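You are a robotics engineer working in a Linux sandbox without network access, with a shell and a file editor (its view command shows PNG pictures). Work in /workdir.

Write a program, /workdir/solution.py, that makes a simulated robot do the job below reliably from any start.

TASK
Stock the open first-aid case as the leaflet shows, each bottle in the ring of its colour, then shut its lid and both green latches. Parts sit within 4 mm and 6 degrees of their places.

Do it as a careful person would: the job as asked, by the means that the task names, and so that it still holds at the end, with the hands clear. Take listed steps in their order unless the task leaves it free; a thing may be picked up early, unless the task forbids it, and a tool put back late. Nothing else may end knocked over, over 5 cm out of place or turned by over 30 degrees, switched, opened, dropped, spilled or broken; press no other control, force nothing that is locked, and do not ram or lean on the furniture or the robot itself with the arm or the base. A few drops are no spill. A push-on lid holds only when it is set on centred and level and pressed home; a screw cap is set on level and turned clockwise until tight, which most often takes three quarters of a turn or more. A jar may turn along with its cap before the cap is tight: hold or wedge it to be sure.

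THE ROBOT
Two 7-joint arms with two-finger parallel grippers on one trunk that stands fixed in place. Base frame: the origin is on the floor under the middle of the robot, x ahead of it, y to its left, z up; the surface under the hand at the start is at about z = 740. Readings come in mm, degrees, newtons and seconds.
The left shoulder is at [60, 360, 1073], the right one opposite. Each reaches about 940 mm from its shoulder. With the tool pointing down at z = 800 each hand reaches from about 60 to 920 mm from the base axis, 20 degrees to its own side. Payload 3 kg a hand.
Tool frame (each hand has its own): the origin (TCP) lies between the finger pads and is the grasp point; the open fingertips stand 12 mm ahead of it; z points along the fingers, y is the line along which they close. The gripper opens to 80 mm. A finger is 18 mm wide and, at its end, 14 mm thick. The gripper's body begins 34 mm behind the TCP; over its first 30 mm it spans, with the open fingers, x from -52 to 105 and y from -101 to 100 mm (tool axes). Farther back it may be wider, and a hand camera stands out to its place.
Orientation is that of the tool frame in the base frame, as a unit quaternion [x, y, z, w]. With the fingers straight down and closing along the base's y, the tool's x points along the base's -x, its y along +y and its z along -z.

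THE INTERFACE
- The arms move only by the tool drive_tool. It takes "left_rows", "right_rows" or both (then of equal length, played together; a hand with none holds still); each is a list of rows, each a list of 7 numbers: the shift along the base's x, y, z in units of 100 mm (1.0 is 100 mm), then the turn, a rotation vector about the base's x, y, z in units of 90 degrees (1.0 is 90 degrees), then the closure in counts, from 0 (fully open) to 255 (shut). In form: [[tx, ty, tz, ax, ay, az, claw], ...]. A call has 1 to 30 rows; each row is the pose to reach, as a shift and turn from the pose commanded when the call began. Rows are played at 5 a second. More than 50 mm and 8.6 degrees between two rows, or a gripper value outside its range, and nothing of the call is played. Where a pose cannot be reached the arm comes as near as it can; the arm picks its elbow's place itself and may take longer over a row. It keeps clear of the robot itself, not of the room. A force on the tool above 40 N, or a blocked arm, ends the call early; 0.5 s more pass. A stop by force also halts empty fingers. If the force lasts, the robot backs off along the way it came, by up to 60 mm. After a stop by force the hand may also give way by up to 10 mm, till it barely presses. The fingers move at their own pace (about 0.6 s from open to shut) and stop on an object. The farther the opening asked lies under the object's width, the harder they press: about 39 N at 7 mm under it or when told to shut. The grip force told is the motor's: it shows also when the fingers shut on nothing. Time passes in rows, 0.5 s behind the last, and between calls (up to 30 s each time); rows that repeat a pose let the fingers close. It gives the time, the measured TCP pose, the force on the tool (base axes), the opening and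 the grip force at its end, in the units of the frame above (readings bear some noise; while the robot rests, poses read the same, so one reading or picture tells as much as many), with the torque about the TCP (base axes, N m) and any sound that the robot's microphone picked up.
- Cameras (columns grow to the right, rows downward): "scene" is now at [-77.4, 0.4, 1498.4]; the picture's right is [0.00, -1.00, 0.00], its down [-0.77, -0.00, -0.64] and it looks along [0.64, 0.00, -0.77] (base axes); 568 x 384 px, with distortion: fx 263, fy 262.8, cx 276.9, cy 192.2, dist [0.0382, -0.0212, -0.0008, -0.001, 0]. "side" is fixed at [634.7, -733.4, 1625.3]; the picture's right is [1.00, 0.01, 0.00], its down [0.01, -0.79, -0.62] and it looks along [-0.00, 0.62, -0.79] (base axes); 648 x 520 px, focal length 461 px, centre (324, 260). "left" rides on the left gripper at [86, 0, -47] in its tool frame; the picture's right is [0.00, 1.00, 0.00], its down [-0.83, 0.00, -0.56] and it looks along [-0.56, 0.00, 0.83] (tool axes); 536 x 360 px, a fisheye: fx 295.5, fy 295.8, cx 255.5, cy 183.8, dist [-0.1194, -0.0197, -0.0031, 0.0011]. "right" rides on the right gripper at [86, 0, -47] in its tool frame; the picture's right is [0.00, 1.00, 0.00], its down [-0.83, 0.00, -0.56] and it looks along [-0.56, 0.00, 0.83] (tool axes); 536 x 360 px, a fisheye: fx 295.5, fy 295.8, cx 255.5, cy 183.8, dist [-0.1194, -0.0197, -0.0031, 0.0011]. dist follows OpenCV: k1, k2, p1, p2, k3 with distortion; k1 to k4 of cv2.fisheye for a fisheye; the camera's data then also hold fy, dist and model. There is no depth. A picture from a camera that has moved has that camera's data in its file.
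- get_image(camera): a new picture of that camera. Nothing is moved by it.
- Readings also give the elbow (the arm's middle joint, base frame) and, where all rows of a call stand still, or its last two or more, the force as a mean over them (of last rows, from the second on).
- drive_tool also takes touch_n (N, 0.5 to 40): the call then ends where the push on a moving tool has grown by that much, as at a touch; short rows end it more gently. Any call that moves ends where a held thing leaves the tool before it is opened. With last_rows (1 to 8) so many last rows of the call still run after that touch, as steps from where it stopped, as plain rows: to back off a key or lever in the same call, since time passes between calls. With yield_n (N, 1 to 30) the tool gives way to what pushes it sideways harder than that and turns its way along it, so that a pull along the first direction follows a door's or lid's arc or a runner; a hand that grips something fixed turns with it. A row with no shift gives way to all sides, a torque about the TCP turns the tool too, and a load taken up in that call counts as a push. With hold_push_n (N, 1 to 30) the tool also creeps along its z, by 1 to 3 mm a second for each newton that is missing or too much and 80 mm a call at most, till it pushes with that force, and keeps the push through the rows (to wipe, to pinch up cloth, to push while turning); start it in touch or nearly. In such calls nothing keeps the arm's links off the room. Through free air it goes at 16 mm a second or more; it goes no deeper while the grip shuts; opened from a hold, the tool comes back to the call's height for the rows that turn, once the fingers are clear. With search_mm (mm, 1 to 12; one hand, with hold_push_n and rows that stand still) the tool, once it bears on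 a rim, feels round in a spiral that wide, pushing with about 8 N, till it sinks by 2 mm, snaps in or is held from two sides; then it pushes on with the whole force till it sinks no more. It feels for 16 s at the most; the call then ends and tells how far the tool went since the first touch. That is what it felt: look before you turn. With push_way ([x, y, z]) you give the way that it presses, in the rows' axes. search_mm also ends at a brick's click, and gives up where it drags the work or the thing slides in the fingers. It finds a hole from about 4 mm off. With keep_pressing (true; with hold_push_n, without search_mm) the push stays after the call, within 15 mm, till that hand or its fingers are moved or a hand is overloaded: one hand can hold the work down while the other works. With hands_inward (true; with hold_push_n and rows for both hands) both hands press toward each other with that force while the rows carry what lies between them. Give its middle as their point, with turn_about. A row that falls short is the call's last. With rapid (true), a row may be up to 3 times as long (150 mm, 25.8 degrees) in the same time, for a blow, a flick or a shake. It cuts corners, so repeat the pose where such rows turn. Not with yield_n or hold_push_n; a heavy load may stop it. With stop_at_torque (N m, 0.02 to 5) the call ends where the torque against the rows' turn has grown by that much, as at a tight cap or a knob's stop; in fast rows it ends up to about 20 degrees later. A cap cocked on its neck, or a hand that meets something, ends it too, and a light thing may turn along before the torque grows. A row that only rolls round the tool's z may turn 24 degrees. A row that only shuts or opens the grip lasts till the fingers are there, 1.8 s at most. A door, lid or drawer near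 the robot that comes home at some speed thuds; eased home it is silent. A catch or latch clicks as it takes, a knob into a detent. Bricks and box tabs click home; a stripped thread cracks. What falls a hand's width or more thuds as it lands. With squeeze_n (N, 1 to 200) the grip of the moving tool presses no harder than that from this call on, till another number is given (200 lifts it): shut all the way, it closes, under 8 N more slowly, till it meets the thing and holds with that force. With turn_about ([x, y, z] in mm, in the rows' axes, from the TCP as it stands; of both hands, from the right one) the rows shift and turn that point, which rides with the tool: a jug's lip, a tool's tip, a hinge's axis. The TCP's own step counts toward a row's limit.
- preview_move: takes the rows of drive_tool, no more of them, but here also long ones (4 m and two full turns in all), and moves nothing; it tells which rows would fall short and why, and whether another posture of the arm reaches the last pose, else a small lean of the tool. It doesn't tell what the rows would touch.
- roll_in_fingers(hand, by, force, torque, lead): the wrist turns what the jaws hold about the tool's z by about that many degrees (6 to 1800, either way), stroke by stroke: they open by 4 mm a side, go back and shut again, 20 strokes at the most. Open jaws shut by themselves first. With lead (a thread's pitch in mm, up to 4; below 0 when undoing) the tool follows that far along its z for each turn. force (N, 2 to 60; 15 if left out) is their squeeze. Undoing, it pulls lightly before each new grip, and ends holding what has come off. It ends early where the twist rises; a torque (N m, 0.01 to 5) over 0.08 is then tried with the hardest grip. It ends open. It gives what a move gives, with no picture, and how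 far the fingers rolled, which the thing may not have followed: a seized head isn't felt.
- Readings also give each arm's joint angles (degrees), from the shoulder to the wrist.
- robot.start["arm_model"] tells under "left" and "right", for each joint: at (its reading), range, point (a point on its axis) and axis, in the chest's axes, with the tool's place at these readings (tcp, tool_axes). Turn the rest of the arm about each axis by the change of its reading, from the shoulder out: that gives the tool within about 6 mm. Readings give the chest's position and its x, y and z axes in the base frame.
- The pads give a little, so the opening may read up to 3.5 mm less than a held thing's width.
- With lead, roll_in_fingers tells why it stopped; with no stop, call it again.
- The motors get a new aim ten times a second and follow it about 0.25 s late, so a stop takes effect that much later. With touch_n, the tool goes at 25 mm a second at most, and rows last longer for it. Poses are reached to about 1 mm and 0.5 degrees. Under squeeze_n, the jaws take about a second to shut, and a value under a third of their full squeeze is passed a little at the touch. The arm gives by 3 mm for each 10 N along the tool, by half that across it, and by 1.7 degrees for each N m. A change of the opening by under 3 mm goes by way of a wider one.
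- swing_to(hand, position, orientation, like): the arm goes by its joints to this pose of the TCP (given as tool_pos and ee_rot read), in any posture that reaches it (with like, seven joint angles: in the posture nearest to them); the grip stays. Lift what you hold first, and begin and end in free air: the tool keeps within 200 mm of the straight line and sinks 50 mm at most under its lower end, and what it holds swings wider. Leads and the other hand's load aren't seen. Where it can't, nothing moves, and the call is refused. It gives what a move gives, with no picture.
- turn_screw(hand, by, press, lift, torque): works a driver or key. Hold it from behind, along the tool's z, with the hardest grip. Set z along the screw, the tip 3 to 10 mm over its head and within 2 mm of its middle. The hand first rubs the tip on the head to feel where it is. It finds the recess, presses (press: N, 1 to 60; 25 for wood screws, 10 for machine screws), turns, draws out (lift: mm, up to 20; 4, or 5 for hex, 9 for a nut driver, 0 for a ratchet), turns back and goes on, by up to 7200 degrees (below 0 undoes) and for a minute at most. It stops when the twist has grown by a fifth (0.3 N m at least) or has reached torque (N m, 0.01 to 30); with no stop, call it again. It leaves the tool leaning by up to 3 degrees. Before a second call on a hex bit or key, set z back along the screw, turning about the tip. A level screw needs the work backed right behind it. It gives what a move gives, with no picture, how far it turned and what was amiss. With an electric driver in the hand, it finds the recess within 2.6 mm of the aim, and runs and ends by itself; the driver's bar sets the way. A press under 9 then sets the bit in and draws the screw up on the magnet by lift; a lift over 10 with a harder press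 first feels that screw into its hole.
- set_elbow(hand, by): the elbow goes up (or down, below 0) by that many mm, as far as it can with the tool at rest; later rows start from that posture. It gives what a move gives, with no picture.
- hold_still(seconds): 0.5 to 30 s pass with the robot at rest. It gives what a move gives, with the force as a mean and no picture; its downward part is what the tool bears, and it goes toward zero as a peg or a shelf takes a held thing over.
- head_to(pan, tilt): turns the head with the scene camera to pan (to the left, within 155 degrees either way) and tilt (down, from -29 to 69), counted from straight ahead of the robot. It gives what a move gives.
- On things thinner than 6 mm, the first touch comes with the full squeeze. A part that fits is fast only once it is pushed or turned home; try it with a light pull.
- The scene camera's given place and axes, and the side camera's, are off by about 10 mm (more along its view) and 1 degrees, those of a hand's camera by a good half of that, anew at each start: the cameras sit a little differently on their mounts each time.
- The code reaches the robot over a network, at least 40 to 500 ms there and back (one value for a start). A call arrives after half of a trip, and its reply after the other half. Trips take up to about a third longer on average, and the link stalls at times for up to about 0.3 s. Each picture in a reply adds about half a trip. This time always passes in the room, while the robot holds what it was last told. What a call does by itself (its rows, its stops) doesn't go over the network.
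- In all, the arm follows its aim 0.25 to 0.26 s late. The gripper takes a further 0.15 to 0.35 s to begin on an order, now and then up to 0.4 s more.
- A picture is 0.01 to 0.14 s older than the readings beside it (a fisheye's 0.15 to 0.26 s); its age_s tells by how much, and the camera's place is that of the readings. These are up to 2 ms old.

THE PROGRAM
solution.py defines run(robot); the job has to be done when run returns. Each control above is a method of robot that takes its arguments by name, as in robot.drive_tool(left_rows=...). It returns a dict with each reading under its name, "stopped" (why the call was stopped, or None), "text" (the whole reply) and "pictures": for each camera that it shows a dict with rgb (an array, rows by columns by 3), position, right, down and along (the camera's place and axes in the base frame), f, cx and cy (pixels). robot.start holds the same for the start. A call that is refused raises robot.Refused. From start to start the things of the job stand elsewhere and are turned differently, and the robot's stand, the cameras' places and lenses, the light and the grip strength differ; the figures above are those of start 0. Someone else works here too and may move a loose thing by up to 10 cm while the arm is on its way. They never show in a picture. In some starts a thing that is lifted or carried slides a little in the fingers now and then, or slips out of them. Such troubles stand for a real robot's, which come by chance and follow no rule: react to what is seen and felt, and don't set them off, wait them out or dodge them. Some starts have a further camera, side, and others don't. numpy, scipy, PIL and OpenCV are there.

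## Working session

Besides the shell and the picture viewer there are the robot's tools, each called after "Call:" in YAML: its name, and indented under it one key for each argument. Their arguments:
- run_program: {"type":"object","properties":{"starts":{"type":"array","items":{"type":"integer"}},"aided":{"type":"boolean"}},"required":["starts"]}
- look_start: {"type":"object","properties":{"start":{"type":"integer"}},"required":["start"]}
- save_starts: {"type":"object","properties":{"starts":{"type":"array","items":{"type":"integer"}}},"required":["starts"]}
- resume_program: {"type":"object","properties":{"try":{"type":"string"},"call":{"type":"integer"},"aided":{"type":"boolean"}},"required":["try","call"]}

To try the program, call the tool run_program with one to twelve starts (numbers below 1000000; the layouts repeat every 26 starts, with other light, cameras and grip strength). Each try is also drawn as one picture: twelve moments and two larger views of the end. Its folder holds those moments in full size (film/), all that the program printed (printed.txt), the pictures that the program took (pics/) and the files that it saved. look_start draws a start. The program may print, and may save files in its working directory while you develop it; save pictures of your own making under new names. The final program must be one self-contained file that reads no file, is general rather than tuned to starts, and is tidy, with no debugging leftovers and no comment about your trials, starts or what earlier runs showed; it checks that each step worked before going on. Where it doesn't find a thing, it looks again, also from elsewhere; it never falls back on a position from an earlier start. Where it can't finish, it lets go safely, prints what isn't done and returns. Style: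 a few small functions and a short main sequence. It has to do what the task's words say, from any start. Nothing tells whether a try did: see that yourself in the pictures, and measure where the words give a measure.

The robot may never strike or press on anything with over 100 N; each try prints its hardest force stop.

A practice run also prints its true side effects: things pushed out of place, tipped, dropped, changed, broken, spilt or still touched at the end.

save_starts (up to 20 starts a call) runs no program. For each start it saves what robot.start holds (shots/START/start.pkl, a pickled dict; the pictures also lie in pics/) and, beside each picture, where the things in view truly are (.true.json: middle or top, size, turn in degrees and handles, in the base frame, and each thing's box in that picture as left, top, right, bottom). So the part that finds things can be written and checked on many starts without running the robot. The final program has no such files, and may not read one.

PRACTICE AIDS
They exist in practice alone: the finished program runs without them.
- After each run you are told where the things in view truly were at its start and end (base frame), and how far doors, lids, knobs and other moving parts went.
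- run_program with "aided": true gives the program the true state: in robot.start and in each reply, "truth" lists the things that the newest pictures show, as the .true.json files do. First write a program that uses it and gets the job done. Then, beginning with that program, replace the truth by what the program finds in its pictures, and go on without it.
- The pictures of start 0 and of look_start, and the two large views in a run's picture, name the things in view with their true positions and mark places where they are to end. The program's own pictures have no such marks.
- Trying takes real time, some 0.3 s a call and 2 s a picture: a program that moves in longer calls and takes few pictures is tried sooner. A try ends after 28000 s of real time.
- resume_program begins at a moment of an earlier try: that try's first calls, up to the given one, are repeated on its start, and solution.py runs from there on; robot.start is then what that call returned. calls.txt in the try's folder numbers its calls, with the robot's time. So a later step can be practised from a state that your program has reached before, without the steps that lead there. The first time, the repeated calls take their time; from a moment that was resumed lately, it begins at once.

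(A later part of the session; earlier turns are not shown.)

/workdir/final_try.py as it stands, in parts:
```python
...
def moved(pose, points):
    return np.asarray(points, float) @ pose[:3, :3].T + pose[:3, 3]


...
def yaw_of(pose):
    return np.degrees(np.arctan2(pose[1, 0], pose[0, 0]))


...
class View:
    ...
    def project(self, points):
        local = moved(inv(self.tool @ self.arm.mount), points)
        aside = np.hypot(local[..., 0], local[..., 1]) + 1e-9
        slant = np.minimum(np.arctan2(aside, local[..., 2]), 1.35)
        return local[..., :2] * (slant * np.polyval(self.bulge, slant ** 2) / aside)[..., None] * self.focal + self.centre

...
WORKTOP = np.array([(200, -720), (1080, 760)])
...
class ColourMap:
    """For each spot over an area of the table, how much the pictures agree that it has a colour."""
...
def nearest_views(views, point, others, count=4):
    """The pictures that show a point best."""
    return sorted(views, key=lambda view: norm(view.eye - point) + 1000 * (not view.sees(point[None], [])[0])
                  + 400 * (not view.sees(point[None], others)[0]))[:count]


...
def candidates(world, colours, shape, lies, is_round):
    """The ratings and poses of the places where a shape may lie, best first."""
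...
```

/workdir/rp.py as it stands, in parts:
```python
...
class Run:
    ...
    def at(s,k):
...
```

```bash
cd /workdir && cat src/f_find.py && sed -n 1,400p src/h_world.py
```

```text
# ---------------------------------------------------------------- finding things

HUES = {                                      # logs of red / green, blue / green and brightness, and their spreads
    "wood": (0.24, -0.41, -0.5, 0.05, 0.07, 0.5), "white": (0.01, -0.01, -0.1, 0.05, 0.07, 0.5),
    "mint": (-0.085, -0.055, -0.3, 0.04, 0.05, 0.6), "green": (-0.6, -0.58, -1.0, 0.25, 0.13, 0.7),
    "teal": (-0.65, -0.02, -1.3, 0.22, 0.1, 0.6), "blue": (-0.3, 0.34, -0.6, 0.22, 0.14, 0.7),
    "yellow": (0.16, -1.2, -0.2, 0.07, 0.4, 0.6), "brown": (0.48, -0.5, -1.3, 0.12, 0.2, 0.45),
    "pink": (0.39, -0.15, -0.6, 0.07, 0.09, 0.6), "beige": (0.14, -0.205, 0.05, 0.03, 0.04, 0.26)}
WHITE_OVER_WOOD = np.array([1.55, 1.88, 2.78])
WORKTOP = np.array([(200, -720), (1080, 760)])
CELL, LAYER = 4.0, 8.0


def table_grid(area, height=0.0, cell=CELL):
    x, y = np.meshgrid(*[np.arange(low, high, cell) for low, high in np.transpose(area)], indexing="ij")
    return np.dstack([x, y, np.full(x.shape, TABLE + height)])


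def usual_colour(views, points, others):
    points = points.reshape(-1, 3)
    return np.median(np.vstack([sample(view.rgb, view.project(points[view.sees(points, others)])) for view in views]), axis=0)


def likeness(view, rgb, shaded=False):
    """How much pixels look like each of the named colours, from 0 to 1. In the shade, brightness tells nothing."""
    logs = np.log(rgb / view.arm.white + 0.04, dtype=np.float32)
    traits = (logs[..., 0] - logs[..., 1], logs[..., 2] - logs[..., 1], logs.max(-1))[:2 if shaded else 3]
    odds = np.stack([(1 + sum(((trait - hue[index]) / hue[index + 3]) ** 2 for index, trait in enumerate(traits)) / 4) ** -4
                     for hue in HUES.values()], axis=-1)
    return odds / (odds.sum(-1, keepdims=True) + 0.002)


def agreement(part, views, others):
    """How well the pictures show the part's colours where they would be in sight, from 0 to 1."""
    shape, stride = part.shape, len(part.shape.skin) // 1500 + 1
    points, normals = moved(part.pose, shape.skin[::stride]), shape.normals[::stride] @ part.pose[:3, :3].T
    expected = shape.colours[::stride, None] == np.array(list(HUES))
    alike, areas = np.zeros(len(HUES)), np.full(len(HUES), 1e-9)
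    for view in views:
        facing = (unit(view.eye - points) * normals).sum(1) - 0.2
        seen = facing > 0
        seen[seen] = view.sees(points[seen], [part, *others])
        shown = likeness(view, sample(view.rgb, view.project(points[seen])), norm(view.eye - part.middle) < 250)
        alike += facing[seen] @ (expected[seen] * shown)
        areas += facing[seen] @ expected[seen]
    return np.exp(np.average(np.log(alike / areas + 0.01), weights=np.sqrt(areas)))


class ColourMap:
    """For each spot over an area of the table, how much the pictures agree that it has a colour."""

    def __init__(self, views, area, screens=()):
        self.views, self.area, self.layers = views, area, {}
        self.stacks = [(likeness(view, view.rgb) * 255).astype(np.uint8) for view in views]
        self.trusts = [view.open.copy() for view in views]
        for (view, trust), part in product(zip(views, self.trusts), screens):
            hull = cv2.convexHull(view.project(moved(part.pose, part.shape.rims[:, :3])).astype(np.int32))
            trust *= cv2.fillConvexPoly(np.ones_like(trust), hull, 0.03)

    def layer(self, colour, level):
        if level not in self.layers:
            spots, total, whole = table_grid(self.area, level * LAYER), 0, 0.001
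            for view, stack, trust in zip(self.views, self.stacks, self.trusts):
                pixels = view.project(spots)
                weight = sample(trust, pixels) * (400 / norm(spots - view.eye, axis=2).astype(np.float32)) ** 4
                total, whole = total + sample(stack, pixels) * weight[..., None], whole + weight
            self.layers[level] = dict(zip(HUES, np.moveaxis(total, 2, 0).copy() / whole / 255))
        return self.layers[level][colour]

    def share(self, colour, points):
        """For each spot, how much of a colour the points meet when they are shifted there."""
        cells = np.round(points / (CELL, CELL, LAYER)).astype(int)
        (rows, columns), rim = self.layer(colour, cells[0, 2]).shape, abs(cells[:, :2]).max()
        total = np.zeros((rows + 2 * rim, columns + 2 * rim), np.float32)
        for row, column, level in cells:
            total[rim - row:, rim - column:][:rows, :columns] += self.layer(colour, level)
        return total[rim:, rim:][:rows, :columns] / len(cells)

    def guesses(self, shape, lie, yaws, allowed, count):
        """The likeliest poses of a shape that lies on the table in a given way: its colours
        should be where it is, and not round it."""
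        points, chance = moved(lie, shape.skin), np.random.default_rng(0)
        upper = (shape.normals @ lie[2, :3] > -0.3) & (points[:, 2] > 1) & (shape.colours != "plain")
        colours, areas = np.unique(shape.colours[upper], return_counts=True)
        low, high = points[upper].min(0), points[upper].max(0)
        around = outline(*((high - low)[:2] / 2 + 12), 12, 12)[0] + (low + high)[:2] / 2
        spots = table_grid(self.area)
        scores = np.tile(allowed(spots).astype(np.float32), (len(yaws), 1, 1))
        for colour, weight in zip(colours, areas ** 0.5 / (areas ** 0.5).sum()):
            inside = chance.choice(points[upper & (shape.colours == colour)], 80)
            outside = np.c_[around, np.full(len(around), np.percentile(inside[:, 2], 70))]
            for score, yaw in zip(scores, yaws):
                contrast = self.share(colour, moved(turn(z=yaw), inside)) - 0.7 * self.share(colour, moved(turn(z=yaw), outside))
                score *= np.maximum(contrast, 0.01) ** weight
        poses = []
        for _ in range(count):
            index, row, column = np.unravel_index(scores.argmax(), scores.shape)
            poses.append(shift(*spots[row, column]) @ turn(z=yaws[index]) @ lie)
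            alike = abs((yaws - yaws[index] + 180) % 360 - 180) < 50
            scores[np.multiply.outer(alike, norm(spots - spots[row, column], axis=2) < 15 + (high - low)[:2].min() / 3)] = 0
        return poses


def nearest_views(views, point, others, count=4):
    """The pictures that show a point best."""
    return sorted(views, key=lambda view: norm(view.eye - point) + 1000 * (not view.sees(point[None], [])[0])
                  + 400 * (not view.sees(point[None], others)[0]))[:count]


def hue_numbers(shape):
    return (shape.colours[:, None] == np.array([*HUES, "plain"])).argmax(1)


def cells_of(view, points):
    """The rows and columns of the pixels that show some points."""
    pixels = np.round(view.project(points)).astype(int)[..., ::-1]
    return tuple(np.moveaxis(pixels.clip(0, np.subtract(view.open.shape, 1)), -1, 0))


def novelty(view, parts):
    """For each pixel, how far away the known parts are, and how much better each colour explains it than they do."""
    nearest = np.full(view.open.shape, 16e4, np.float32)
    for part in parts:
        np.minimum.at(nearest, cells_of(view, part.skin), norm(part.skin - view.eye, axis=1).round() * 16 + hue_numbers(part.shape))
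    depths, known = np.divmod(cv2.erode(nearest, np.ones((4, 4))).astype(int), 16)
    shown = np.dstack([likeness(view, view.rgb), np.full(known.shape, 0.3)])
    gains = (shown - np.take_along_axis(shown, known[..., None], 2) - 0.15) * view.open[..., None]
    gains[..., -1] = 0
    return depths, gains


class Hunt:
    """A search for the poses in which a shape's colours explain what the known parts don't."""

    def __init__(self, views, shape, others):
        self.chance, self.middle = np.random.default_rng(0), shape.middle
        some = self.chance.choice(len(shape.skin), 200)
        self.skin, self.normals, self.hues = shape.skin[some] - shape.middle, shape.normals[some], hue_numbers(shape)[some]
        self.sights = [(view, *novelty(view, others)) for view in views]

    def gains(self, turns, places):
        """What is gained by supposing the shape with each of some turns, its middle at each of some places."""
        points, normals = [rows @ turns.transpose(0, 2, 1) for rows in (self.skin, self.normals)]
        points, total = points + places[:, None], 0
        for view, nearest, gains in self.sights:
            rays, cells = view.eye - points, cells_of(view, points)
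            depths = norm(rays, axis=-1)
            facing = np.maximum((rays * normals).sum(-1) / depths, 0)
            total = total + (facing * (depths < nearest[cells] + 6) * gains[(*cells, self.hues)]).mean(-1)
        return total - np.maximum(TABLE - points[..., 2].min(1), 0) / 200

    def gain(self, pose):
        return self.gains(pose[None, :3, :3], moved(pose, [self.middle]))[0]

    def stepped(self, turns, places, steps):
        """Some turns and places, each after each of as many of some steps."""
        count = len(steps) // len(turns)
        spins = Rotation.from_rotvec(steps[:, 3:], degrees=True).as_matrix()
        return spins @ turns.repeat(count, 0), places.repeat(count, 0) + steps[:, :3]

    def guesses(self, centred, freedom, axes, count):
        """The likeliest poses within a freedom round a pose of the shape's middle. Many guesses climb side by side."""
        axes, strides = np.kron(np.eye(2), axes), np.repeat([1, 230 / norm(np.ptp(self.skin, axis=0))], 3) * np.sign(freedom)
        turns, places = self.stepped(centred[None, :3, :3], centred[None, :3, 3], self.chance.normal(0, freedom, (6000, 6)) @ axes.T)
        best = np.argsort(-self.gains(turns, places))[:5 * count]
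        for scale in np.geomspace(20, 0.8, 18):
            steps = self.chance.normal(0, strides * scale, (len(best), 30, 6)) * np.linspace(0, 1, 30)[:, None]
            turns, places = self.stepped(turns[best], places[best], steps.reshape(-1, 6) @ axes.T)
            scores = self.gains(turns, places)
            best = scores.reshape(-1, 30).argmax(1) + np.arange(len(best)) * 30
        return [posed(turns[index], places[index]) @ shift(*-self.middle) for index in best[np.argsort(-scores[best])][:count]]


# ---------------------------------------------------------------- knowing where things are

HINGE, LATCH_PIVOT = shift(0, 90, 75), shift(0, -180.7, 17.8)
WALL_GAP = 16
TABLE_LOOKS = [(450, -360, 0, 85), (800, -360, 0, 68), (830, -70, 20, 57), (640, -400, -80, 75)]


class World:
    """Both arms, and all that has been seen on the table."""

    def __init__(self, robot):
        self.arms = left, right = Arm(robot, "left"), Arm(robot, "right")
        left.other, right.other = right, left
        self.case, self.rack = Part("case", CASE), Part("rack", RACK)
        self.lid = Part("lid", LID, base=self.case)
        self.latches = [Part("latch", LATCH, base=self.lid) for _ in SIDES]
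        self.steps = leaflet_steps(self.case)
        self.items = sum(self.steps, [])
        self.tray = self.items[-1].host
        self.furniture = np.zeros((0, 3))
        self.worktop = WORKTOP
        self.lid_angle, self.latch_angles, self.pressed = np.inf, [np.inf, np.inf], [False, False]

    def set_lid(self, lid_angle, latch_angles):
        self.lid_angle, self.latch_angles = float(lid_angle), list(latch_angles)
        self.lid.offset = HINGE @ turn(x=-lid_angle)
        for latch, side, latch_angle in zip(self.latches, SIDES, latch_angles):
            latch.offset = shift(80 * side) @ LATCH_PIVOT @ turn(x=-latch_angle)

    def open_latches(self):
        """The latches that have not been pressed home, or that the pictures show standing off."""
        return [index for index in (0, 1) if not self.pressed[index] or self.latch_angles[index] > 10]

    def solids(self, *but):
        """The parts that hide what is behind them."""
        parts = [self.case, self.rack, *self.latches, *[item for item in self.items if not item.lost]]
        return [part for part in parts if part.offset is not None and part not in but]

    def stand_in(self, part):
        """A copy of a part to fit to pictures, and the parts that may hide it. The rims of the case and of the
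        tray in it are so close and alike that both count as one."""
        guess, whole = copy(part), part is self.case is self.tray.base and self.tray.miss()[0] < 4
        guess.shape = CASE_WITH_TRAY if whole else part.shape
        return guess, self.solids(part, *[self.tray][:int(whole)])

    def kit(self):
        """The case and all that moves along with it."""
        return [self.case, self.lid, *self.latches, *[item for item in self.items if isinstance(item.base, Part)]]

    def kit_shape(self):
        """How the case and all that moves along with it look from above."""
        shape, inward, kit = copy(CASE), inv(self.case.pose), self.kit()
        skin = np.vstack([part.skin for part in kit])
        bare = ~np.any([part.hides(self.case.middle + UP * 600, skin) for part in kit if part is not self.lid], axis=0)
        shape.skin = moved(inward, skin)[bare]
        shape.normals = np.vstack([part.shape.normals @ (inward @ part.pose)[:3, :3].T for part in kit])[bare]
        shape.colours = np.concatenate([part.shape.colours for part in kit])[bare]
        return shape

    @contextmanager
    def supposing(self, pose, lid_angle=None):
        """For planning as if the case stood at another pose, or its lid at another angle."""
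        actual, self.case.pose = (self.case.pose, self.lid_angle), pose
        self.set_lid(self.lid_angle if lid_angle is None else lid_angle, self.latch_angles)
        try:
            yield
        finally:
            self.case.pose = actual[0]
            self.set_lid(actual[1], self.latch_angles)

    def space(self, arm, *but):
        parts = self.solids(arm.held, *but) + [self.lid] * (self.lid.offset is not None and self.lid not in but)
        return Space(arm, np.vstack([self.furniture] + [part.skin for part in parts]))

    def on_table(self, spots, margin=0):
        return ((spots[..., :2] > self.worktop[0] + margin) & (spots[..., :2] < self.worktop[1] - margin)).all(-1)

    def in_case(self, point, margin=0):
        return bool((abs(moved(inv(self.case.pose), point)[:2]) < np.add((138, 83), margin)).all())

    def carrier(self):
        """The arm that holds something, if one does."""
        return next((arm for arm in self.arms if arm.held), None)

    def arms_for(self, point):
        return sorted(self.arms, key=lambda arm: norm(arm.chain.shoulder - point))


def park(world, arm):
    if abs(arm.posture - arm.parked).max() > 10:
        travel(world.space(arm), arm.parked)


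def looks_at(world, arm, sights):
    """Pictures from those of some sights that the arm can get to; each is a point, a yaw, a dip and a distance."""
    views = []
    park(world, arm.other)
    if arm.claw and not arm.held:
        arm.jaws(80)
    leeway = list(product((0, 25, -25), (0, 70, 150), (0, 12, 24)))
    if len(world.furniture):
        leeway += product((0, 25, -25, 50, -50, 90, -90), (0, -80), (0, -12, -22))
    for target, yaw, dip, distance in sights:
        poses = [arm.looking(np.array(target), yaw + aside, dip - flatter, distance + back) for aside, back, flatter in leeway]
        try:
            go_to(world.space(arm), poses)
            views.append(arm.look())
        except Trouble:
            continue
    return views


def rating(part, views, others, freedom=FLAT, axes=np.eye(3)):
    """Fits a part to the pictures, and tells how well its edges and colours agree with them."""
    return refine(part, views, others, freedom, axes) * agreement(part, views, others)


def greenness(views, points):
    """How green the pictures are at each row of points."""
    total, count = 0, 1e-6
    for view in views:
        pixels = view.project(points)
        red, green, blue = np.moveaxis(sample(view.rgb, pixels) / view.arm.white + 0.04, -1, 0)
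        seen = sample(view.open, pixels)
        total, count = total + (np.clip(np.log(green / np.maximum(red, blue)), 0, 0.3) * seen).sum(-1), count + seen.sum(-1)
    return total / count / 0.3


def find_lid(world, views):
    """Reads the angles of the lid and its latches off their green, and tells how much of it there was."""
    lids, flaps = np.arange(0, 125.0), np.arange(0, 125.0, 3)
    flap = np.array(list(product((-18, 0, 18), [0], spread(-38, -2, 6))))
    flap = np.array([[moved(shift(80 * side) @ LATCH_PIVOT @ turn(x=-by), flap) for by in flaps] for side in SIDES])
    poses = [world.case.pose @ HINGE @ turn(x=-by) for by in lids]
    rims = greenness(views, np.array([moved(pose, LID_RIM.rims[::3, :3]) for pose in poses]))
    latches = greenness(views, np.array([moved(pose, flap) for pose in poses]))
    scores = 2 * rims + latches.max(2).mean(1)
    world.set_lid(lids[scores.argmax()], [np.median(flaps[(row >= row.max() * 0.97) & (abs(flaps - flaps[row.argmax()]) < 25)])
                                          if row.max() > 0.25 else min(last, 65)
                                          for row, last in zip(latches[scores.argmax()], world.latch_angles)])
    return scores.max()


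def find_case(world, views):
    """Finds the case anywhere on the table. Its lid tells its back from its front."""
    case, found = world.case, []
    for case.pose in ColourMap(views, WORKTOP).guesses(CASE, np.eye(4), np.arange(0, 180, 4), lambda spots: world.on_table(spots, 100), 12):
        share = refine(case, views, [], FLAT * 2.5)
        for case.pose in [case.pose @ twin for twin in TWO_WAYS]:
            found.append((share * find_lid(world, views), case.pose))
    score, case.pose = max(found, key=lambda guess: guess[0])
    find_lid(world, views)
    return score


def case_sights(world, arm):
    return [(world.case.middle, yaw * arm.mirror, dip, 400) for yaw, dip in ((-70, 80), (10, 62), (100, 70))]


def meet_the_case(world):
    """Finds the case, and calibrates the hands' cameras on it. Gives the pictures taken."""
    views = []
    for arm in world.arms:
        arm.move(shift(z=max(TABLE + 440 - arm.pose[2, 3], 0)) @ arm.pose)
    for x, yaw, enough in ((540, 55, 0.3), (600, 0, 0.25), (450, 100, 0.15)):
        for arm in world.arms:
            views += looks_at(world, arm, [((x, 30, TABLE), yaw * arm.mirror, 64, 590)])
            own = [view for view in views if view.arm is arm]
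            arm.white = usual_colour(own, table_grid([(300, -500), (900, 500)], cell=15), []) * WHITE_OVER_WOOD
            find_pads(own)
        if find_case(world, views) > enough:
            break
    else:
        raise Trouble("the case is nowhere to be seen")
    for arm in world.arms[::-1]:
        views += looks_at(world, arm, case_sights(world, arm) + table_sights(arm))
        own = [view for view in views if view.arm is arm]
        floor = moved(world.case.pose, table_grid([(-110, -55), (110, 55)], 4 - TABLE, 8))
        arm.white = usual_colour(own, floor, [world.case, world.lid])
        find_pads(own)
    refine(world.case, views, [], FLAT * 1.5)
    if calibrate(views, [world.case], (8, 6, 5, 4, 3, 3, 2, 2, 1.5, 1.5)) < 0.35:
        raise Trouble("the cameras could not be calibrated")
    find_lid(world, views)
    world.case.lost = False
    return views


def table_sights(arm, aside=0):
    return [((x, y * arm.mirror, TABLE), (yaw + aside) * arm.mirror, dip, 420 / np.sin(np.radians(dip)))
            for x, y, yaw, dip in TABLE_LOOKS]


def tried(world, views, shape, pose, freedom, axes):
    """The rating of a shape near a guessed pose, and the pose that fits best there."""
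    part, others = Part("guess", shape, pose), [world.case, *world.latches]
    return rating(part, nearest_views(views, part.middle, others + [world.lid]), others, freedom, axes), part.pose


def candidates(world, colours, shape, lies, is_round):
    """The ratings and poses of the places where a shape may lie, best first."""
    found = []
    for lie in lies:
        yaws = np.zeros(1) if is_round and abs(lie[2, 2]) > 0.5 else np.arange(0, 360, 6)
        freedom = FLAT * np.r_[0.8 + abs(lie[:2, :3]) @ shape.size / 70, 1, 1, 1, 1.2 if len(yaws) > 1 else 0.001]
        found += [tried(world, colours.views, shape, pose, freedom, (pose @ inv(lie))[:3, :3])
                  for pose in colours.guesses(shape, lie, yaws, world.on_table, 6)]
    return sorted(found, key=lambda guess: -guess[0])


def is_taken(world, item, pose):
    """Whether something other than its hosts is known to be where an item would be."""
    points = moved(pose, item.shape.skin[::7])
    return any((part.shape.distance(moved(inv(part.pose), points)) < (-1 if part in (item.host, world.case) else 3)).mean() > 0.3
               for part in world.solids(item))


def find_items(world, colours, items, upright, enough):
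    """Seeks lost items in a colour map, large ones first."""
    for item in sorted(items, key=lambda item: -norm(item.shape.size)):
        for score, pose in candidates(world, colours, item.shape, item.lies[:1 if upright else None], item.round):
            if score > enough and not is_taken(world, item, pose) and not world.in_case(pose[:3, 3]):
                item.base, item.pose, item.lost = None, pose, False
                break


def levelled(world, item, pose):
    """The pose next to another in which an item lies level, and whether that rests it on the table or the case's floor."""
    ups = [*np.eye(3), *-np.eye(3)] + [unit(pose[2, :3] * [1, 1, 0])] * item.round
    up = pose[:3, :3] @ max(ups, key=lambda up: up @ pose[2, :3])
    part = Part("guess", item.shape, pose)
    part.nudge(np.r_[0, 0, 0, unit(np.cross(up, UP)) * angle(up, UP)])
    gap = part.skin[:, 2].min() - TABLE - 4 * world.in_case(part.middle)
    return (shift(z=-gap) @ part.pose, True) if gap < 8 else (part.pose, False)


def locate(world, item, views, centre):
    """Seeks a lost item near a point: where it was, at its seat, on the table, and wherever else it may have fallen."""
    def fit(pose, freedom, bonus):
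        part = Part("guess", item.shape, pose)
        score = track(part, views, others, freedom) * agreement(part, views, others) ** 0.5
        return score * bonus * (not is_taken(world, item, part.pose)), part.pose

    others, colours = world.solids(item), ColourMap(views, centre[:2] + [[-200], [200]], [world.case])
    fits = [fit(pose, FLAT, 1.25) for _, pose in candidates(world, colours, item.shape, item.lies, item.round)[:3]
            if not world.in_case(pose[:3, 3])]
    fits += [fit(item.pose, FLAT / 3, 1.25), fit(item.host.pose @ item.seat, FLAT / 3, 1.25 * world.in_case(centre, 60))]
    if max(score for score, _ in fits) < 0.7:
        for pose in Hunt(views, item.shape, others).guesses(shift(*centre + UP * 25), (80, 80, 35, 120, 120, 120), np.eye(3), 8):
            fits.append(fit(fit(pose, LOOSE * 1.5, 1)[1], LOOSE, 1))
            pose, grounded = levelled(world, item, fits[-1][1])
            fits.append(fit(pose, FLAT + [0, 0, 4 * (not grounded), 0, 0, 0], 1.12))
    score, pose = max(fits, key=lambda fit: fit[0])
    if score > 0.4 - 0.04 * min(item.searches, 2):
        item.base, item.lost = None, False
        item.pose = max((pose @ twin for twin in item.twins), key=lambda pose: pose[2, 2].round(3))
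        if world.in_case(item.middle):
            item.put_on(item.host if item.miss()[0] < 40 else world.case)
        item.check_seat()
    log("seek", item, views, item.lost, score, moved(pose, item.shape.middle) - centre, item.tilt, item.seated)


def find_rack(world, colours, enough):
    """Finds the rack with its dividers, taking care not to mistake one of them for the other."""
    _, pose = candidates(world, colours, FULL_RACK, ONE_WAY, False)[0]
    score, pose = max((tried(world, colours.views, FULL_RACK, pose @ shift(x, y) @ twin, FLAT * [3, 1, 1, 1, 1, 1], pose[:3, :3])
                       for x, y, twin in product((0, 25, -25), (0, 50, -50), TWO_WAYS)), key=lambda guess: guess[0])
    if score > enough:
        world.rack.pose = pose
        for divider, side in zip(world.items, SIDES):
            divider.pose, divider.lost = pose @ shift(0, 25 * side, 6), False


def blobs(mask, width):
    """A mask without what is narrower than a width."""
    return cv2.morphologyEx(mask.astype(np.uint8), cv2.MORPH_OPEN, np.ones((int(width / CELL) | 1,) * 2))


def map_worktop(world, colours):
    wood = table_grid(WORKTOP)[blobs(colours.layer("wood", 0) > 0.25, 40) > 0, :2]
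    world.worktop = np.array([wood.min(0), wood.max(0)])


def map_furniture(world, colours):
    """Takes the table's far and left ends for walls, and all else on it that is neither wood nor known for heaps."""
    spots, (far, left) = table_grid(WORKTOP), world.worktop[1] + WALL_GAP
    heights = spread(TABLE, TABLE + 800, 16)
    walls = [*product([far], spread(WORKTOP[0, 1], left, 16), heights[:30]), *product(spread(0, far, 16), [left], heights)]
    known = cKDTree(np.vstack([part.skin for part in world.solids() + [world.lid]])[:, :2])
    unknown = known.query(spots[..., :2], distance_upper_bound=16)[0] > 15
    strange = 1 - blobs(1 - blobs((colours.layer("wood", 0) < 0.1) & unknown & (spots[..., 0] > 320), 24), 50)
    tops = np.clip((distance_transform_edt(strange, (CELL, CELL * 5)) - CELL) * 1.75, 46, 280)
    heaps = (spots + tops[..., None] * UP)[::2, ::2][strange[::2, ::2] > 0]
    heaps = heaps[(heaps[:, :2] < world.worktop[1] - 8).all(1)]
    world.furniture = np.vstack([walls, heaps, heaps - UP * 15, heaps - UP * 30])


def take_stock(world, views):
    """Finds everything on the table."""
    colours = ColourMap(views, WORKTOP, [world.case, world.lid])
    map_worktop(world, colours)
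    find_rack(world, colours, 0.2)
    find_items(world, colours, world.items[2:], True, 0.15)
    map_furniture(world, colours)
```

```bash
cd /workdir && sed -n 138,156p src/b_parts.py; sed -n 186,290p src/b_parts.py; cat > t20.py <<'E'
from rp import *
import dev;dev.log=lambda *a:None
R=Run('038_start123');w,it,V=R.at(116)
P=np.array([604,442,766.]);vs=nearest_views(V,P,[])
ims=[]
for v in vs:
    c=v.project(P[None])[0].astype(int);im=np.pad(v.rgb,((60,60),(60,60),(0,0)))[c[1]:c[1]+120,c[0]:c[0]+120];ims.append(cv2.resize(im,None,fx=3,fy=3,interpolation=cv2.INTER_CUBIC))
cv2.imwrite('v1.png',np.hstack(ims)[...,::-1]*1.4)
col=ColourMap(V,WORKTOP,[w.case,w.lid])
for s,p in candidates(w,col,it.shape,it.lies,False)[:6]: print(round(s,2),moved(p,it.shape.middle),p[2,:3],yaw_of(p))
E
python t20.py
```

```text
CASE, TRAY = Shape(*CASE_PIECES), Shape(*TRAY_PIECES)
CASE_WITH_TRAY = Shape(*CASE_PIECES, *[block(colour, x + TRAY_X, y, (low + TRAY_Z, high + TRAY_Z), *rest)
                                       for colour, (x, y, low, high, *rest) in TRAY_PIECES])
RACK_PIECES = [block("plain", 0, 0, (0, 6), 50, 39.5), *[block("plain", 0, y, (6, 20), 50, 3) for y in (-30, -20, 20, 30)]]
RACK = Shape(*RACK_PIECES)
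FULL_RACK = Shape(*RACK_PIECES, block("green", 0, -25, (6, 48), 79, 1.5), block("green", 0, 25, (6, 74), 79, 1.5))
BANDAGE = Shape(disc("plain", 0, 0, (2, 48), 19), *[disc("beige", 0, 0, ends, 17) for ends in ((0, 0.2), (49.8, 50))])
GAUZE = Shape(disc("white", 0, 0, (-61, 61), 11), *[disc(colour, 0, 0, (low, high), 14.3) for colour, low, high in (
    ("white", -57.5, -54.7), ("blue", -54.7, -43.5), ("white", -43.5, 43.5), ("blue", 43.5, 54.7), ("white", 54.7, 57.5))])
CARTON = Shape(block("teal", 0, 0, (0, 39.9), 26, 71), block("white", 0, 8, (39.9, 40.1), 26, 16.5),
               block("yellow", 0, -63.75, (39.9, 40.1), 26, 7.25))
WIPES = Shape(block("blue", 0, 0, (0, 21.4), 25.5, 59.9, 3), block("blue", 0, 0, (21.4, 27), 26, 61.2, 4),
              block("white", 0, 0, (28.7, 28.9), 20.3, 45.3))


class Part:
    """A thing, with the pose where it was last seen. It moves along with its base, if it has one."""

    def __init__(self, name, shape, offset=None, base=None):

    def nudge(self, step):
        self.pose = nudged(self.centred, step) @ shift(*-self.shape.middle)

    def hides(self, eye, points):
        inward = inv(self.pose)
        return self.shape.hides(moved(inward, eye), moved(inward, points))


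ONE_WAY = [np.eye(4)]
TWO_WAYS = [np.eye(4), turn(z=180)]
ROUND = [turn(z=yaw) for yaw in range(0, 360, 15)]
PITCHES = (0, 10, -10, 20, -20, 30, -30, 40, -40, 50, -50, 60)
Grip = namedtuple("Grip", "cost pose width")


def pitched(holds, width):
    """The grips that some holds give when the hand is pitched, cheapest first. A hold is a cost and a tool pose."""
    return sorted([Grip(cost + (pitch / 15) ** 2, hold @ turn(y=-pitch), width) for cost, hold in holds for pitch in PITCHES],
                  key=lambda grip: grip.cost)


class Item(Part):
    """A thing to stock. It belongs at a seat in its host, and looks the same when turned by any of its twins.
    Where the fingers have no room at the seat, it may be let go up to drop mm higher and leeway mm along
    the host's x. It may be picked up tipped by play degrees."""

    def __init__(self, name, shape, host, seat, twins, width, holds, lies=ONE_WAY, drop=0, leeway=0.0, play=0.0):
        super().__init__(name, shape)
        self.host, self.seat, self.twins, self.width, self.lies = host, seat, twins, width, lies
        self.drop, self.round, self.grips = drop, len(twins) >= len(ROUND), pitched(holds, width)
        self.seated, self.doubted, self.tries, self.shoves = False, False, 0, 0
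        self.berths = [shift(aside) @ seat @ twin for aside in {0.0, leeway} for twin in twins]
        self.takes = [(abs(tip), twin @ turn(x=tip)) for tip in {0.0, play, -play} for twin in twins]

    @property
    def grip(self):
        """The grip by which it is held."""
        return Grip(0, inv(self.offset), self.width)

    @property
    def tilt(self):
        """By how much it leans from the way that it is to lie."""
        return min(angle((self.pose @ twin @ inv(self.lies[0]))[:3, 2], UP) for twin in self.twins)

    def miss(self):
        """How far the item is from its seat, in mm and in degrees."""
        seat = self.host.pose @ self.seat
        if self.round:
            tilt = min(angle((seat @ twin)[:3, 2], self.pose[:3, 2]) for twin in self.twins)
        else:
            tilt = min(norm(step_to(seat @ twin, self.pose)[3:]) for twin in self.twins)
        return np.array([norm(moved(seat, self.shape.middle) - self.middle), tilt])

    def check_seat(self):
        self.seated = not self.lost and self.base is self.host and (self.miss() < (3.0, 4.5)).all()


def either_end(height, ways=ROUND):
    return ways + [shift(z=height) @ turn(x=180) @ twin for twin in ways]


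def on_side(radius, height):
    return shift(z=radius) @ turn(x=90) @ shift(z=-height / 2)


def leaflet_steps(case):
    """The things to stock, step by step as the leaflet shows them."""
    def divider(name, x, height):
        holds = [(abs(along) / 12, shift(along, 0, height - 2) @ downward()) for along in (0, 25, -25, 50, -50, 68, -68)]
        return Item(name, Shape(block("green", 0, 0, (0, height), 79, 1.5)), case, shift(x, 0, 4) @ turn(z=90),
                    either_end(height, TWO_WAYS), 3, holds, ONE_WAY + [on_side(1.5, height)], drop=22, play=3.5)

    def pack(name, shape, x):
        holds = [(abs(along) / 8, shift(0, along, shape.size[2] + 1) @ downward(90)) for along in (0, 20, -20)]
        return Item(name, shape, case, shift(x, 0, 4), TWO_WAYS, 52, holds, drop=56)

    def holder(name, shape, seat, x, height):
        return Item(name, shape, case, seat, ONE_WAY, 14, [(0, shift(x, 0, height) @ twin @ downward()) for twin in ROUND])

    def bottle(name, colour, radius, height):
        return Item(name + " bottle", bottle_shape(colour, radius, height), carrier, shift(*RINGS[colour][:2], 4), ROUND,
                    26, [(0, shift(z=height - 8) @ downward())], ONE_WAY + [on_side(radius, height)])

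    def gauze(x):
        holds = [(abs(along) / 8, turn(x=-90) @ shift(0, along, 5) @ downward(90)) for along in (0, 20, -20, 40, -40)]
        return Item("gauze bandage", GAUZE, tray, shift(x, 0, 4) @ on_side(14, 0), either_end(0), 28, holds,
                    [on_side(14, 0)], drop=28, leeway=2.0)

    def roll(name, shape, y, z, grip_height, drop):
        width, _, height = shape.size
        return Item(name + " roll", shape, tray, shift(53, y, z), either_end(height), width,
                    [(0, shift(z=grip_height) @ downward())], ONE_WAY + [on_side(width / 2, height)], drop=drop)

    carrier = holder("bottle carrier", CARRIER, shift(86.2, 0, 4), 0, 74)
    tray = holder("tray", TRAY, shift(TRAY_X, 0, TRAY_Z), 14, 52)
    tapes = ("blue", roll_shape("blue"), 50), ("pink", roll_shape("pink"), -50)
    return [[divider("low divider", -52, 42), divider("tall divider", 34, 68)],
            [pack("syrup carton", CARTON, -95), pack("wipes pack", WIPES, -9)], [carrier],
            [bottle("iodine", "brown", 16.5, 88), bottle("saline", "blue", 16.5, 96),
             bottle("lotion", "yellow", 21.5, 98), bottle("spirit", "white", 21.5, 116)],
            [tray], [gauze(-16), gauze(-56)], [roll(*tape, 4, 20, 26) for tape in tapes],
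            [roll(*tape, 28.6, 20, 6) for tape in tapes] + [roll("beige", BANDAGE, 0, 4, 42, 4)]]


0.06 [238.13 360.24 760.05] [0. 0. 1.] 33.96572552039668
0.06 [602.38 449.08 760.05] [0. 0. 1.] -76.48834629903617
0.04 [574.9  -25.54 760.05] [-0. -0.  1.] -48.87168095194568
0.04 [634.24  11.03 760.05] [-0. -0.  1.] 76.18643712687442
0.03 [542.4  420.07 760.05] [-0.  0.  1.] -73.36403662955992
0.03 [646.43  73.08 760.05] [-0. -0.  1.] 121.45354782438103[ WARN:0@1.194] global loadsave.cpp:1063 imwrite_ Unsupported depth image for selected encoder is fallbacked to CV_8U.
```

View /workdir/v1.png

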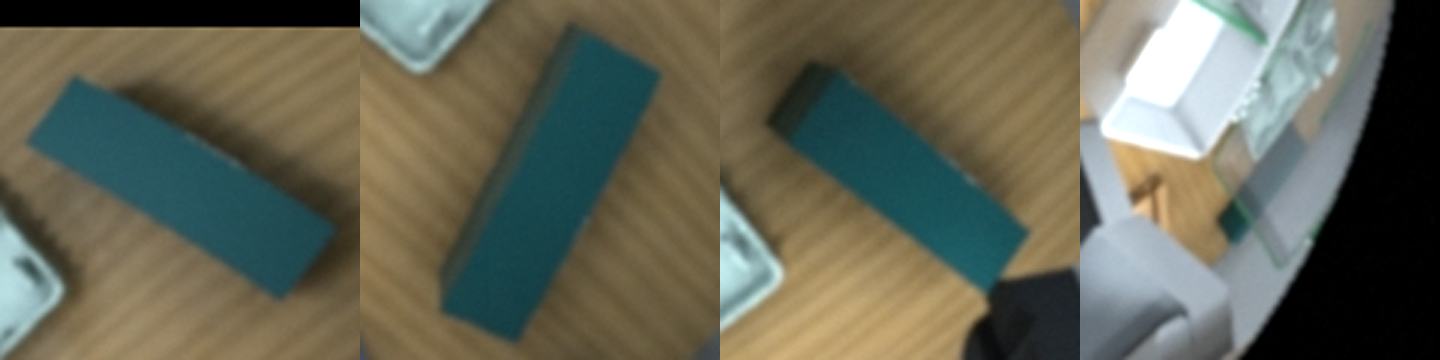

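```bash
cd /workdir && cat src/g_plan.py src/i_way.py
```

```text
# ---------------------------------------------------------------- planning moves

def tightness(room):
    return 12 / (np.maximum(room, 0) + 1)


def best_postures(space, pose):
    """The cost and posture of the easiest few clear ways to hold the tool at a pose; none close before the other arm."""
    postures = space.arm.chain.postures(pose)
    costs = space.arm.awkwardness(postures) + abs(postures - space.arm.posture).max(1) / 200
    easiest = np.argsort(costs)[:40]
    if not len(easiest) or pose[1, 3] * space.arm.mirror > pose[0, 3] - 100:
        return []
    rooms = space.link_room(postures[easiest])
    costs = costs[easiest] + tightness(rooms / 2)
    return [(costs[index], postures[easiest[index]]) for index in np.argsort(costs) if rooms[index] > 0][:5:2]


def lifts(space, posture):
    """Clear paths up from a posture, to several heights, with their lengths."""
    chain = space.arm.chain
    pose = chain.tool(posture)
    inward = unit((chain.shoulder - pose[:3, 3]) * [1, 1, 0])
    enough = min(space.room(posture[None], -99) - 1, 2)
    found = [(0, posture[None])]
    for height in (50, 110, 180, 260, 350):
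        for back in (0, 50, 120) * bool(pose[2, 3] + height < TABLE + 560):
            path = chain.follow(posture, shift(*(UP * height + inward * back)) @ pose)
            if path is not None and space.room(path[::-2], enough) >= enough:
                found.append((height + back, path))
                break
    return found


def crossings(ups, downs, chance):
    """Ways to try from any of some paths up to any of some paths down, each with the room it should have:
    straight across at first, then by a detour."""
    ways = [(up, down) for (_, up), (_, down) in sorted(product(ups, downs), key=lambda way: way[0][0] + way[1][0])]
    for enough, (up, down) in product((AMPLE, 12, 5), ways):
        yield enough, up, [up[-1], down[-1]], down
    for enough in np.linspace(15, 1, 200):
        up, down = ways[chance.integers(len(ways))]
        detour = up[-1] + (down[-1] - up[-1]) * chance.uniform(0, 1, 7) + chance.normal(0, 10, 7)
        yield enough, up, [up[-1], detour, down[-1]], down


def through(stops, weights):
    """Postures on the way through some others, after the first; the larger the weights of the joints, the more."""
    return np.vstack([np.linspace(start, end, int(norm((end - start) * weights)) + 2)[1:] for start, end in zip(stops, stops[1:])])


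def clear_ways(space, posture):
    """Clear ways to a posture, lowest first: a path up, postures to swing through, and a path down."""
    arm = space.arm
    for enough, up, stops, down in crossings(lifts(space, arm.posture), lifts(space, posture), arm.chance):
        path = np.vstack([stops[0], through(stops, np.array([6, 5, 5, 5, 3, 3, 1.5]) / 10)])
        if arm.chain.slack(stops[1]) > 1 and space.room(path, enough) >= enough:
            yield up, through(stops, np.array([2, 2, 2, 2, 2, 2, 1]) / 170), down


def edge_out(space):
    """Moves the tool a little up and away from the robot, where there is room for that."""
    arm = space.arm
    for step in arm.chance.normal((40, -30 * arm.mirror, 20), 40, (12, 3)):
        path = arm.chain.follow(arm.posture, shift(*step) @ arm.pose)
        if path is not None and space.room(path[1:], 8) >= 8:
            return arm.drive(shift(*step) @ arm.pose, pace=5, touch_n=5)
    return None


def travel(space, posture):
    """Takes the arm to a posture by the lowest clear way, or by others where the robot balks at it."""
    arm, space = space.arm, space.beside(space.arm.other.posture)
    for skipped in (0, 1, 3, 8, 0):
        ways = list(islice(clear_ways(space, posture), skipped + 1))
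        if not ways:
            break
        up, stops, down = ways[-1]
        with suppress(Balked):
            arm.move(*[arm.chain.tool(top) for top in up[1:][-1:]])
            for stop in stops:
                arm.swing(stop, insist=skipped == 8)
            return arm.move(*[arm.chain.tool(end) for end in down[:-1][:1]])
    arm.shunned.append(posture)
    edge_out(space)
    raise Trouble("there is no clear way for the arm")


def go_to(space, poses):
    """Takes the tool to the first of some poses that it can get to."""
    space = space.beside(space.arm.other.posture)
    for pose in poses:
        if pose is space.arm.pose:
            return None
        for _, posture in best_postures(space, pose)[:1]:
            if space.room(posture[None], 15) >= 15:
                return travel(space, posture)
    raise Trouble("the arm cannot get there")


class Approach:
    """A way into a tool pose: the shifts from the pose to pass and the postures on the way, outermost first."""

    def __init__(self, cost, shifts=(), postures=(), twin=None):
        self.cost, self.shifts, self.postures, self.twin = cost, shifts, postures, twin

    def __bool__(self):
        return len(self.shifts) > 0


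def way_out(space, loaded, pose, posture, shifts):
    """The room and the postures on a way out of a pose. The load counts after the first leg."""
    room, postures = AMPLE, [posture]
    for step in [shifts[0] * 0.8 + shifts[-1] * 0.2] + [shifts[-1] + UP * height for height in range(0, 280, 45)]:
        room = min(room, loaded.hand_room(shift(*step) @ pose)) if room > 0 else room
    for index, step in enumerate(shifts):
        path = space.arm.chain.follow(postures[-1], shift(*step) @ pose) if room > 0 else None
        if path is None:
            return -1, None
        room = min(room, (loaded if index else space).room(path[1:]))
        postures += list(path[1:])
    return room, np.array(postures)


def best_approach(space, loaded, options, exits, bound):
    """The cheapest approach to any of some options, each a cost, a tool pose and the twin it is for."""
    best = Approach(bound)
    starts = [(cost + effort, pose, twin, posture) for cost, pose, twin in options
              for effort, posture in best_postures(space, pose)]
    for cost, pose, twin, posture in sorted(starts, key=lambda start: start[0])[:18]:
        for detour, shifts in exits(pose):
            if cost + detour + 1.5 < best.cost and next(space.patience, None):
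                room, postures = way_out(space, loaded, pose, posture, shifts)
                if room > 0 and cost + detour + tightness(room) < best.cost:
                    best = Approach(cost + detour + tightness(room), shifts[::-1], postures[::-1], twin)
    return best


def within_reach(arm, pose, roll=8):
    """Whether the arm reaches a pose that points down, with the jaws no more than roll degrees off the level."""
    return pose[2, 2] < -0.4 and abs(pose[2, 1]) < np.sin(np.radians(roll)) and len(arm.chain.postures(pose)) > 0


RELEASE, OVERSHOOT, HOPELESS = 3.6, 19, 70.0


def pick_opening(width):
    return min(width + (16 if width < 40 or 50 < width < 54 else 10), 80)


def load_points(item, grip):
    """Points on an item in the frame of the tool that grips it."""
    return moved(inv(grip.pose), item.shape.skin[::3])


def plan_pick(space, item, grip, takes, bound):
    """The approach to a grip on an item, taken in any of some ways. It is first lifted out of what it stands in."""
    def exits(pose):
        aside = [turn(z=yaw)[:3, 0] * far + UP * 22 for far in (70, 130) for yaw in range(0, 360, 45)]
        ways = [(0, UP * 47), (1, pose[:3, 2] * -70), *[(3, step) for step in aside if item.base is None]]
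        return [(cost, [first, first + step]) for cost, step in ways]

    first = UP * (28 if item.base is None else max(TABLE + 100 - item.skin[:, 2].min(), 28))
    empty, loaded = space.with_hand(pick_opening(grip.width)), space.with_hand(grip.width, load_points(item, grip))
    takes = [(cost, item.pose @ twin @ grip.pose, twin) for cost, twin in takes]
    rooms = [(empty.hand_room(take[1]), *take) for take in takes if within_reach(space.arm, take[1], 55)]
    options = [(cost + tightness(room), pose, twin) for room, cost, pose, twin in rooms if room > 0.5]
    return best_approach(empty, loaded, options, exits, bound)


def release_height(space, item, width, pose):
    """How far above a tool pose the fingers first have room to let go, and the cost of that; None if too high.
    They overshoot as they open, so room for that is preferred."""
    for more, penalty in (OVERSHOOT, 0), (RELEASE, 6):
        empty = space.with_hand(width + more)
        if empty.hand_room(shift(z=item.drop) @ pose) > 0.4:
            for height in range(0, item.drop + 1, 2):
                room = empty.hand_room(shift(z=height) @ pose)
                if room > 0.4:
                    return height + max(3 - room, 0) * (height > 0), penalty + height / 4 + tightness(room) / 3
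    return None


def plan_place(space, item, grip, frame, berths, bound=HOPELESS):
    """The approach for letting an item go over any of some berths in a frame."""
    def exits(pose):
        return [(0, [UP * max(TABLE + 125 - moved(pose, loaded.load)[:, 2].min(), 60)])]

    loaded, options = space.with_hand(grip.width, load_points(item, grip)), []
    for berth in berths:
        pose = frame @ berth @ grip.pose
        release = within_reach(space.arm, pose) and release_height(space, item, grip.width, pose)
        if release:
            options.append((release[1], shift(z=release[0]) @ pose, berth))
    return best_approach(space.with_hand(grip.width + RELEASE), loaded, options, exits, bound)


def plan_fetch(space, item, grips, takes, direct, bound):
    """The best of some grips on an item and the approach to it, or None. A direct grip also suits the item's seat."""
    best = None
    for grip in grips:
        if grip.cost + 7 > bound:
            break
        if space.with_hand(pick_opening(grip.width)).clears(moved(inv(grip.pose), item.shape.skin)):
            pick, cost = plan_pick(space, item, grip, takes, bound - grip.cost - 3), grip.cost
            if pick and direct:
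                place = plan_place(space, item, grip, item.host.pose, item.berths, bound - cost - pick.cost)
                cost, pick = cost + place.cost, place and pick
            if pick:
                pick.cost += cost
                best, bound = (grip, pick), pick.cost - 1
    return best


def cross_holds(item):
    """Ways to close the jaws across a piece of an item: a point in it, a direction, the width there,
    and how far the fingertips may reach past the point."""
    (x, y, _), (length, breadth, height) = item.shape.middle, item.shape.size
    if item.round and height < 60:
        yield from [(item.shape.middle, UP * end, height, -6) for end in SIDES]
    whole = [block("", x, y, (0, height), length / 2, breadth / 2)[1]] * (not item.round)
    for x, y, low, high, half_x, half_y, corner, _ in np.unique([*item.shape.pieces, *whole], axis=0):
        halves, is_disc = np.array([half_x, half_y, (high - low) / 2]), corner == half_x
        for across in [twin[:3, 0] for twin in ROUND] if is_disc else [*np.eye(3), *-np.eye(3)]:
            width, free = 2 * (corner if is_disc else abs(across) @ halves), UP if is_disc else 1 - abs(across)
            if width < 72 and high - low > 3:
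                for point in product(*[spread(-span, span, 16) for span in np.maximum(halves - 8, 0) * free]):
                    yield np.add(point, (x, y, (low + high) / 2)), across, width, min(halves[free > 0].min() / 2, 6)


def rough_grips(space, item):
    """Grips on any piece of an item that the hand has room for, however it lies."""
    down = -item.pose[2, :3]
    for (point, across, width, depth), pitch in product(cross_holds(item), range(-60, 61, 15)):
        if abs(across @ down) < (0.2 if item.round else 0.8):
            aside = unit(np.cross(across, down))
            pose = posed(np.c_[aside, across, np.cross(aside, across)], point) @ turn(y=pitch) @ shift(z=depth - 12)
            if (space.with_hand(pick_opening(width)).hand_room(item.pose @ pose) > 0.5
                    and space.with_hand(width + 4.5).clears(moved(inv(pose), item.shape.skin))):
                yield Grip((pitch / 25) ** 2 + abs(across @ down) * 10 + norm(point - item.shape.middle) / 12, pose, width)


def stances(item, grip):
    """The poses in which an item can be stood on the table by a grip; none if the hand would have to point up or aside."""
    lie = min((item.lies[0] @ twin for twin in item.twins), key=lambda lie: abs((lie @ grip.pose)[2, 1]) + (lie @ grip.pose)[2, 2])
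    tool = lie @ grip.pose
    fits = tool[2, 2] < -0.45 and abs(tool[2, 1]) < 0.135 and lowest(np.r_[HAND_BOXES, [CAMERA_BOX], FINGER_BOXES], tool) > 3
    return [twin @ lie for twin in ROUND] * int(fits)


def proper_grips(space, item):
    return [grip for grip in item.grips if stances(item, grip)], item.takes


def any_grips(space, item):
    """All grips on an item as it lies, and how to take them. Those by which it can be stood up are cheaper."""
    grips = [grip._replace(cost=grip.cost + 10 * (not stances(item, grip)) + 8 * (item.round and abs(grip.pose[2, 1])))
             for grip in rough_grips(space, item)]
    return sorted(grips, key=lambda grip: grip.cost), [(0, np.eye(4))]


def direct_grips(space, item):
    return item.grips, item.takes


def second_grips(space, item, grip):
    """The proper grips that the other hand has room for while an item is held by a grip, cheapest first."""
    first, second = moved(grip.pose, hand_shape(pick_opening(grip.width)).skin), space.with_hand(pick_opening(item.grips[0].width))
    for (cost, pose, width), twin in product(item.grips, item.twins[::1 + 2 * item.round]):
        pose = twin @ pose
        if (angle(pose[:3, 2], grip.pose[:3, 2]) > 65 and second.clears(moved(inv(pose), first), 8)
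                and second.clears(moved(inv(pose), item.shape.skin))):
            yield Grip(cost, pose, width)


def plan_stroke(spaces, options):
    """The cheapest way to pass a row of tool poses, each in its own space, from 75 mm over the first on.
    Each option is a cost, the poses and the twin it is for."""
    best, arm = Approach(HOPELESS), spaces[0].arm
    for cost, poses, twin in options:
        if cost + 4 < best.cost and all(space.hand_room(pose) > 1 for space, pose in zip(spaces, poses)):
            for _, posture in best_postures(spaces[0], shift(z=75) @ poses[0]):
                postures, room = [posture], spaces[0].link_room(posture[None])[0]
                for space, pose in zip(spaces, poses):
                    path = arm.chain.follow(postures[-1], pose) if room > 1 else None
                    room = -1 if path is None else min(room, space.room(path[-1:]))
                    postures += [] if path is None else [path[-1]]
                total = cost + arm.awkwardness(np.array(postures)).max() + tightness(room)
                if room > 1 and total < best.cost:
                    best = Approach(total, [UP * 75, UP * 20], postures, twin)
    return best


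# ---------------------------------------------------------------- making way

WALL_GRIPS = pitched([(0, shift(-38, -81.85, 81) @ twin @ downward()) for twin in TWO_WAYS], 3)[:10]
WALL_OPENING = 12


def slide_path(start, end):
    step = step_to(start, end)
    return [nudged(start, step * share) for share in spread(0, 1, 1 / (norm(step * [1, 1, 0, 0, 0, 4]) / 15 + 1))]


def case_stands(world, fixed):
    """The poses that the case can be slid to, nearest first, each with the loose items that are in the way.
    Those with none come first."""
    start, kit = world.case.pose, world.kit()
    own = cKDTree(moved(inv(start), np.vstack([world.case.skin, world.lid.skin])))
    loose = [item for item in world.solids(*kit, *fixed) if isinstance(item, Item)]
    groups = [np.vstack([world.furniture] + [part.skin[::5] for part in world.solids(*kit, *loose)])] + [item.skin[::5] for item in loose]
    points, firsts = np.vstack(groups), np.cumsum([0] + [len(group) for group in groups[:-1]])

    def gaps(pose):
        return np.minimum.reduceat(own.query(moved(inv(pose), points), distance_upper_bound=25)[0], firsts)

    least, crowded = np.minimum(gaps(start) - 1, 15), []
    steps = [np.array([x, y, 0, 0, 0, yaw]) for x, y, yaw in product(range(-320, 161, 40), range(-200, 201, 40), range(-60, 61, 20))]
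    for step in sorted(steps, key=lambda step: norm(step * [1, 1, 0, 0, 0, 4]))[1:]:
        pose = nudged(start, step)
        handy = max(norm((pose[:3, 3] - arm.chain.shoulder)[:2]) for arm in world.arms) < 770
        if handy and world.on_table(moved(pose, CASE.rims[:, :3]), 20).all() and gaps(pose)[0] > 15:
            hit = np.any([gaps(between) < least for between in slide_path(start, pose)], axis=0)
            if not hit.any():
                yield pose, []
            elif not hit[0]:
                crowded.append((pose, [item for item, is_hit in zip(loose, hit[1:]) if is_hit]))
    yield from sorted(crowded, key=lambda stand: sum(norm(item.shape.size) for item in stand[1]))


def plan_slide(world, arm, goal):
    """The approach to the case's front wall by which an arm can slide it to a pose."""
    path = slide_path(world.case.pose, goal)[:-1:3] + [goal]
    spaces = []
    for pose in path + [goal]:
        with world.supposing(pose):
            spaces.append(world.space(arm).with_hand(WALL_OPENING))
    grips = [(cost, shift(z=2 * world.tray.seated) @ grip) for cost, grip, _ in WALL_GRIPS]
    return plan_stroke(spaces, [(cost, [pose @ grip for pose in path + [shift(z=90) @ goal]], grip) for cost, grip in grips])


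def access_test(world, items):
    """A test of whether the case, where it stands, lets an arm get at one of some items; None if it never would."""
    def has_access():
        spaces = {arm: Space(arm, np.vstack([part.skin[::2] for part in kit])) for arm in world.arms}
        return any(spaces[arm].with_hand(pick_opening(width)).room(pick.postures[::-3], 12) >= 12 for arm, width, pick in picks)

    kit, picks = world.kit(), []
    for item, arm in product([item for item in items if item not in kit], world.arms):
        space = world.space(arm, item, *kit)
        grips, takes = (any_grips if item.tilt > 10 else direct_grips)(space, item)
        plans = ((arm, grip.width, plan_pick(space, item, grip, takes, 30 + grips[0].cost - grip.cost)) for grip in grips)
        picks += islice((plan for plan in plans if plan[2]), 6)
    return has_access if picks else None


def can_place(world, arm, item):
    space = world.space(arm, item)
    return any(plan_place(space, item, grip, item.host.pose, item.berths) for grip in item.grips)


def seat_test(world, items):
    """A test of whether an arm gets to the seat of one of some items; None if one already does."""
    def has_access():
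        return any(can_place(world, arm, item) for item, arm in product(items, world.arms))

    return has_access if items and not has_access() else None


def top_test(world, items):
    """A test of whether an arm gets past the lid to touch one of some items in the case; None if one already does."""
    def has_access():
        points = np.vstack([part.skin[::2] for part in world.kit()])
        spaces = [Space(arm, points).with_hand(0) for arm in world.arms]
        poses = [shift(*item.middle[:2], item.skin[:, 2].max() + 17) @ twin @ downward() for item, twin in product(items, ROUND)]
        return any(space.link_room(posture[None])[0] > 12 for space, pose in product(spaces, poses)
                   if space.hand_room(pose) > 4 for _, posture in best_postures(space, pose))

    items = [item for item in items if item.base]
    return has_access if items and not has_access() else None


def plan_way(world, suits, fixed):
    """Seeks a stand for the case that suits, without disturbing some fixed items. Gives the items that are
    in the way, the stand, and the arm and approach for sliding it there; or None."""
    deadline = time.process_time() + 100
    for pose, in_the_way in case_stands(world, fixed):
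        with world.supposing(pose):
            suitable = suits()
        for arm in world.arms_for(world.case.middle) * suitable:
            approach = plan_slide(world, arm, pose)
            if approach:
                return in_the_way, pose, arm, approach
        if time.process_time() > deadline:
            break
    return None
```

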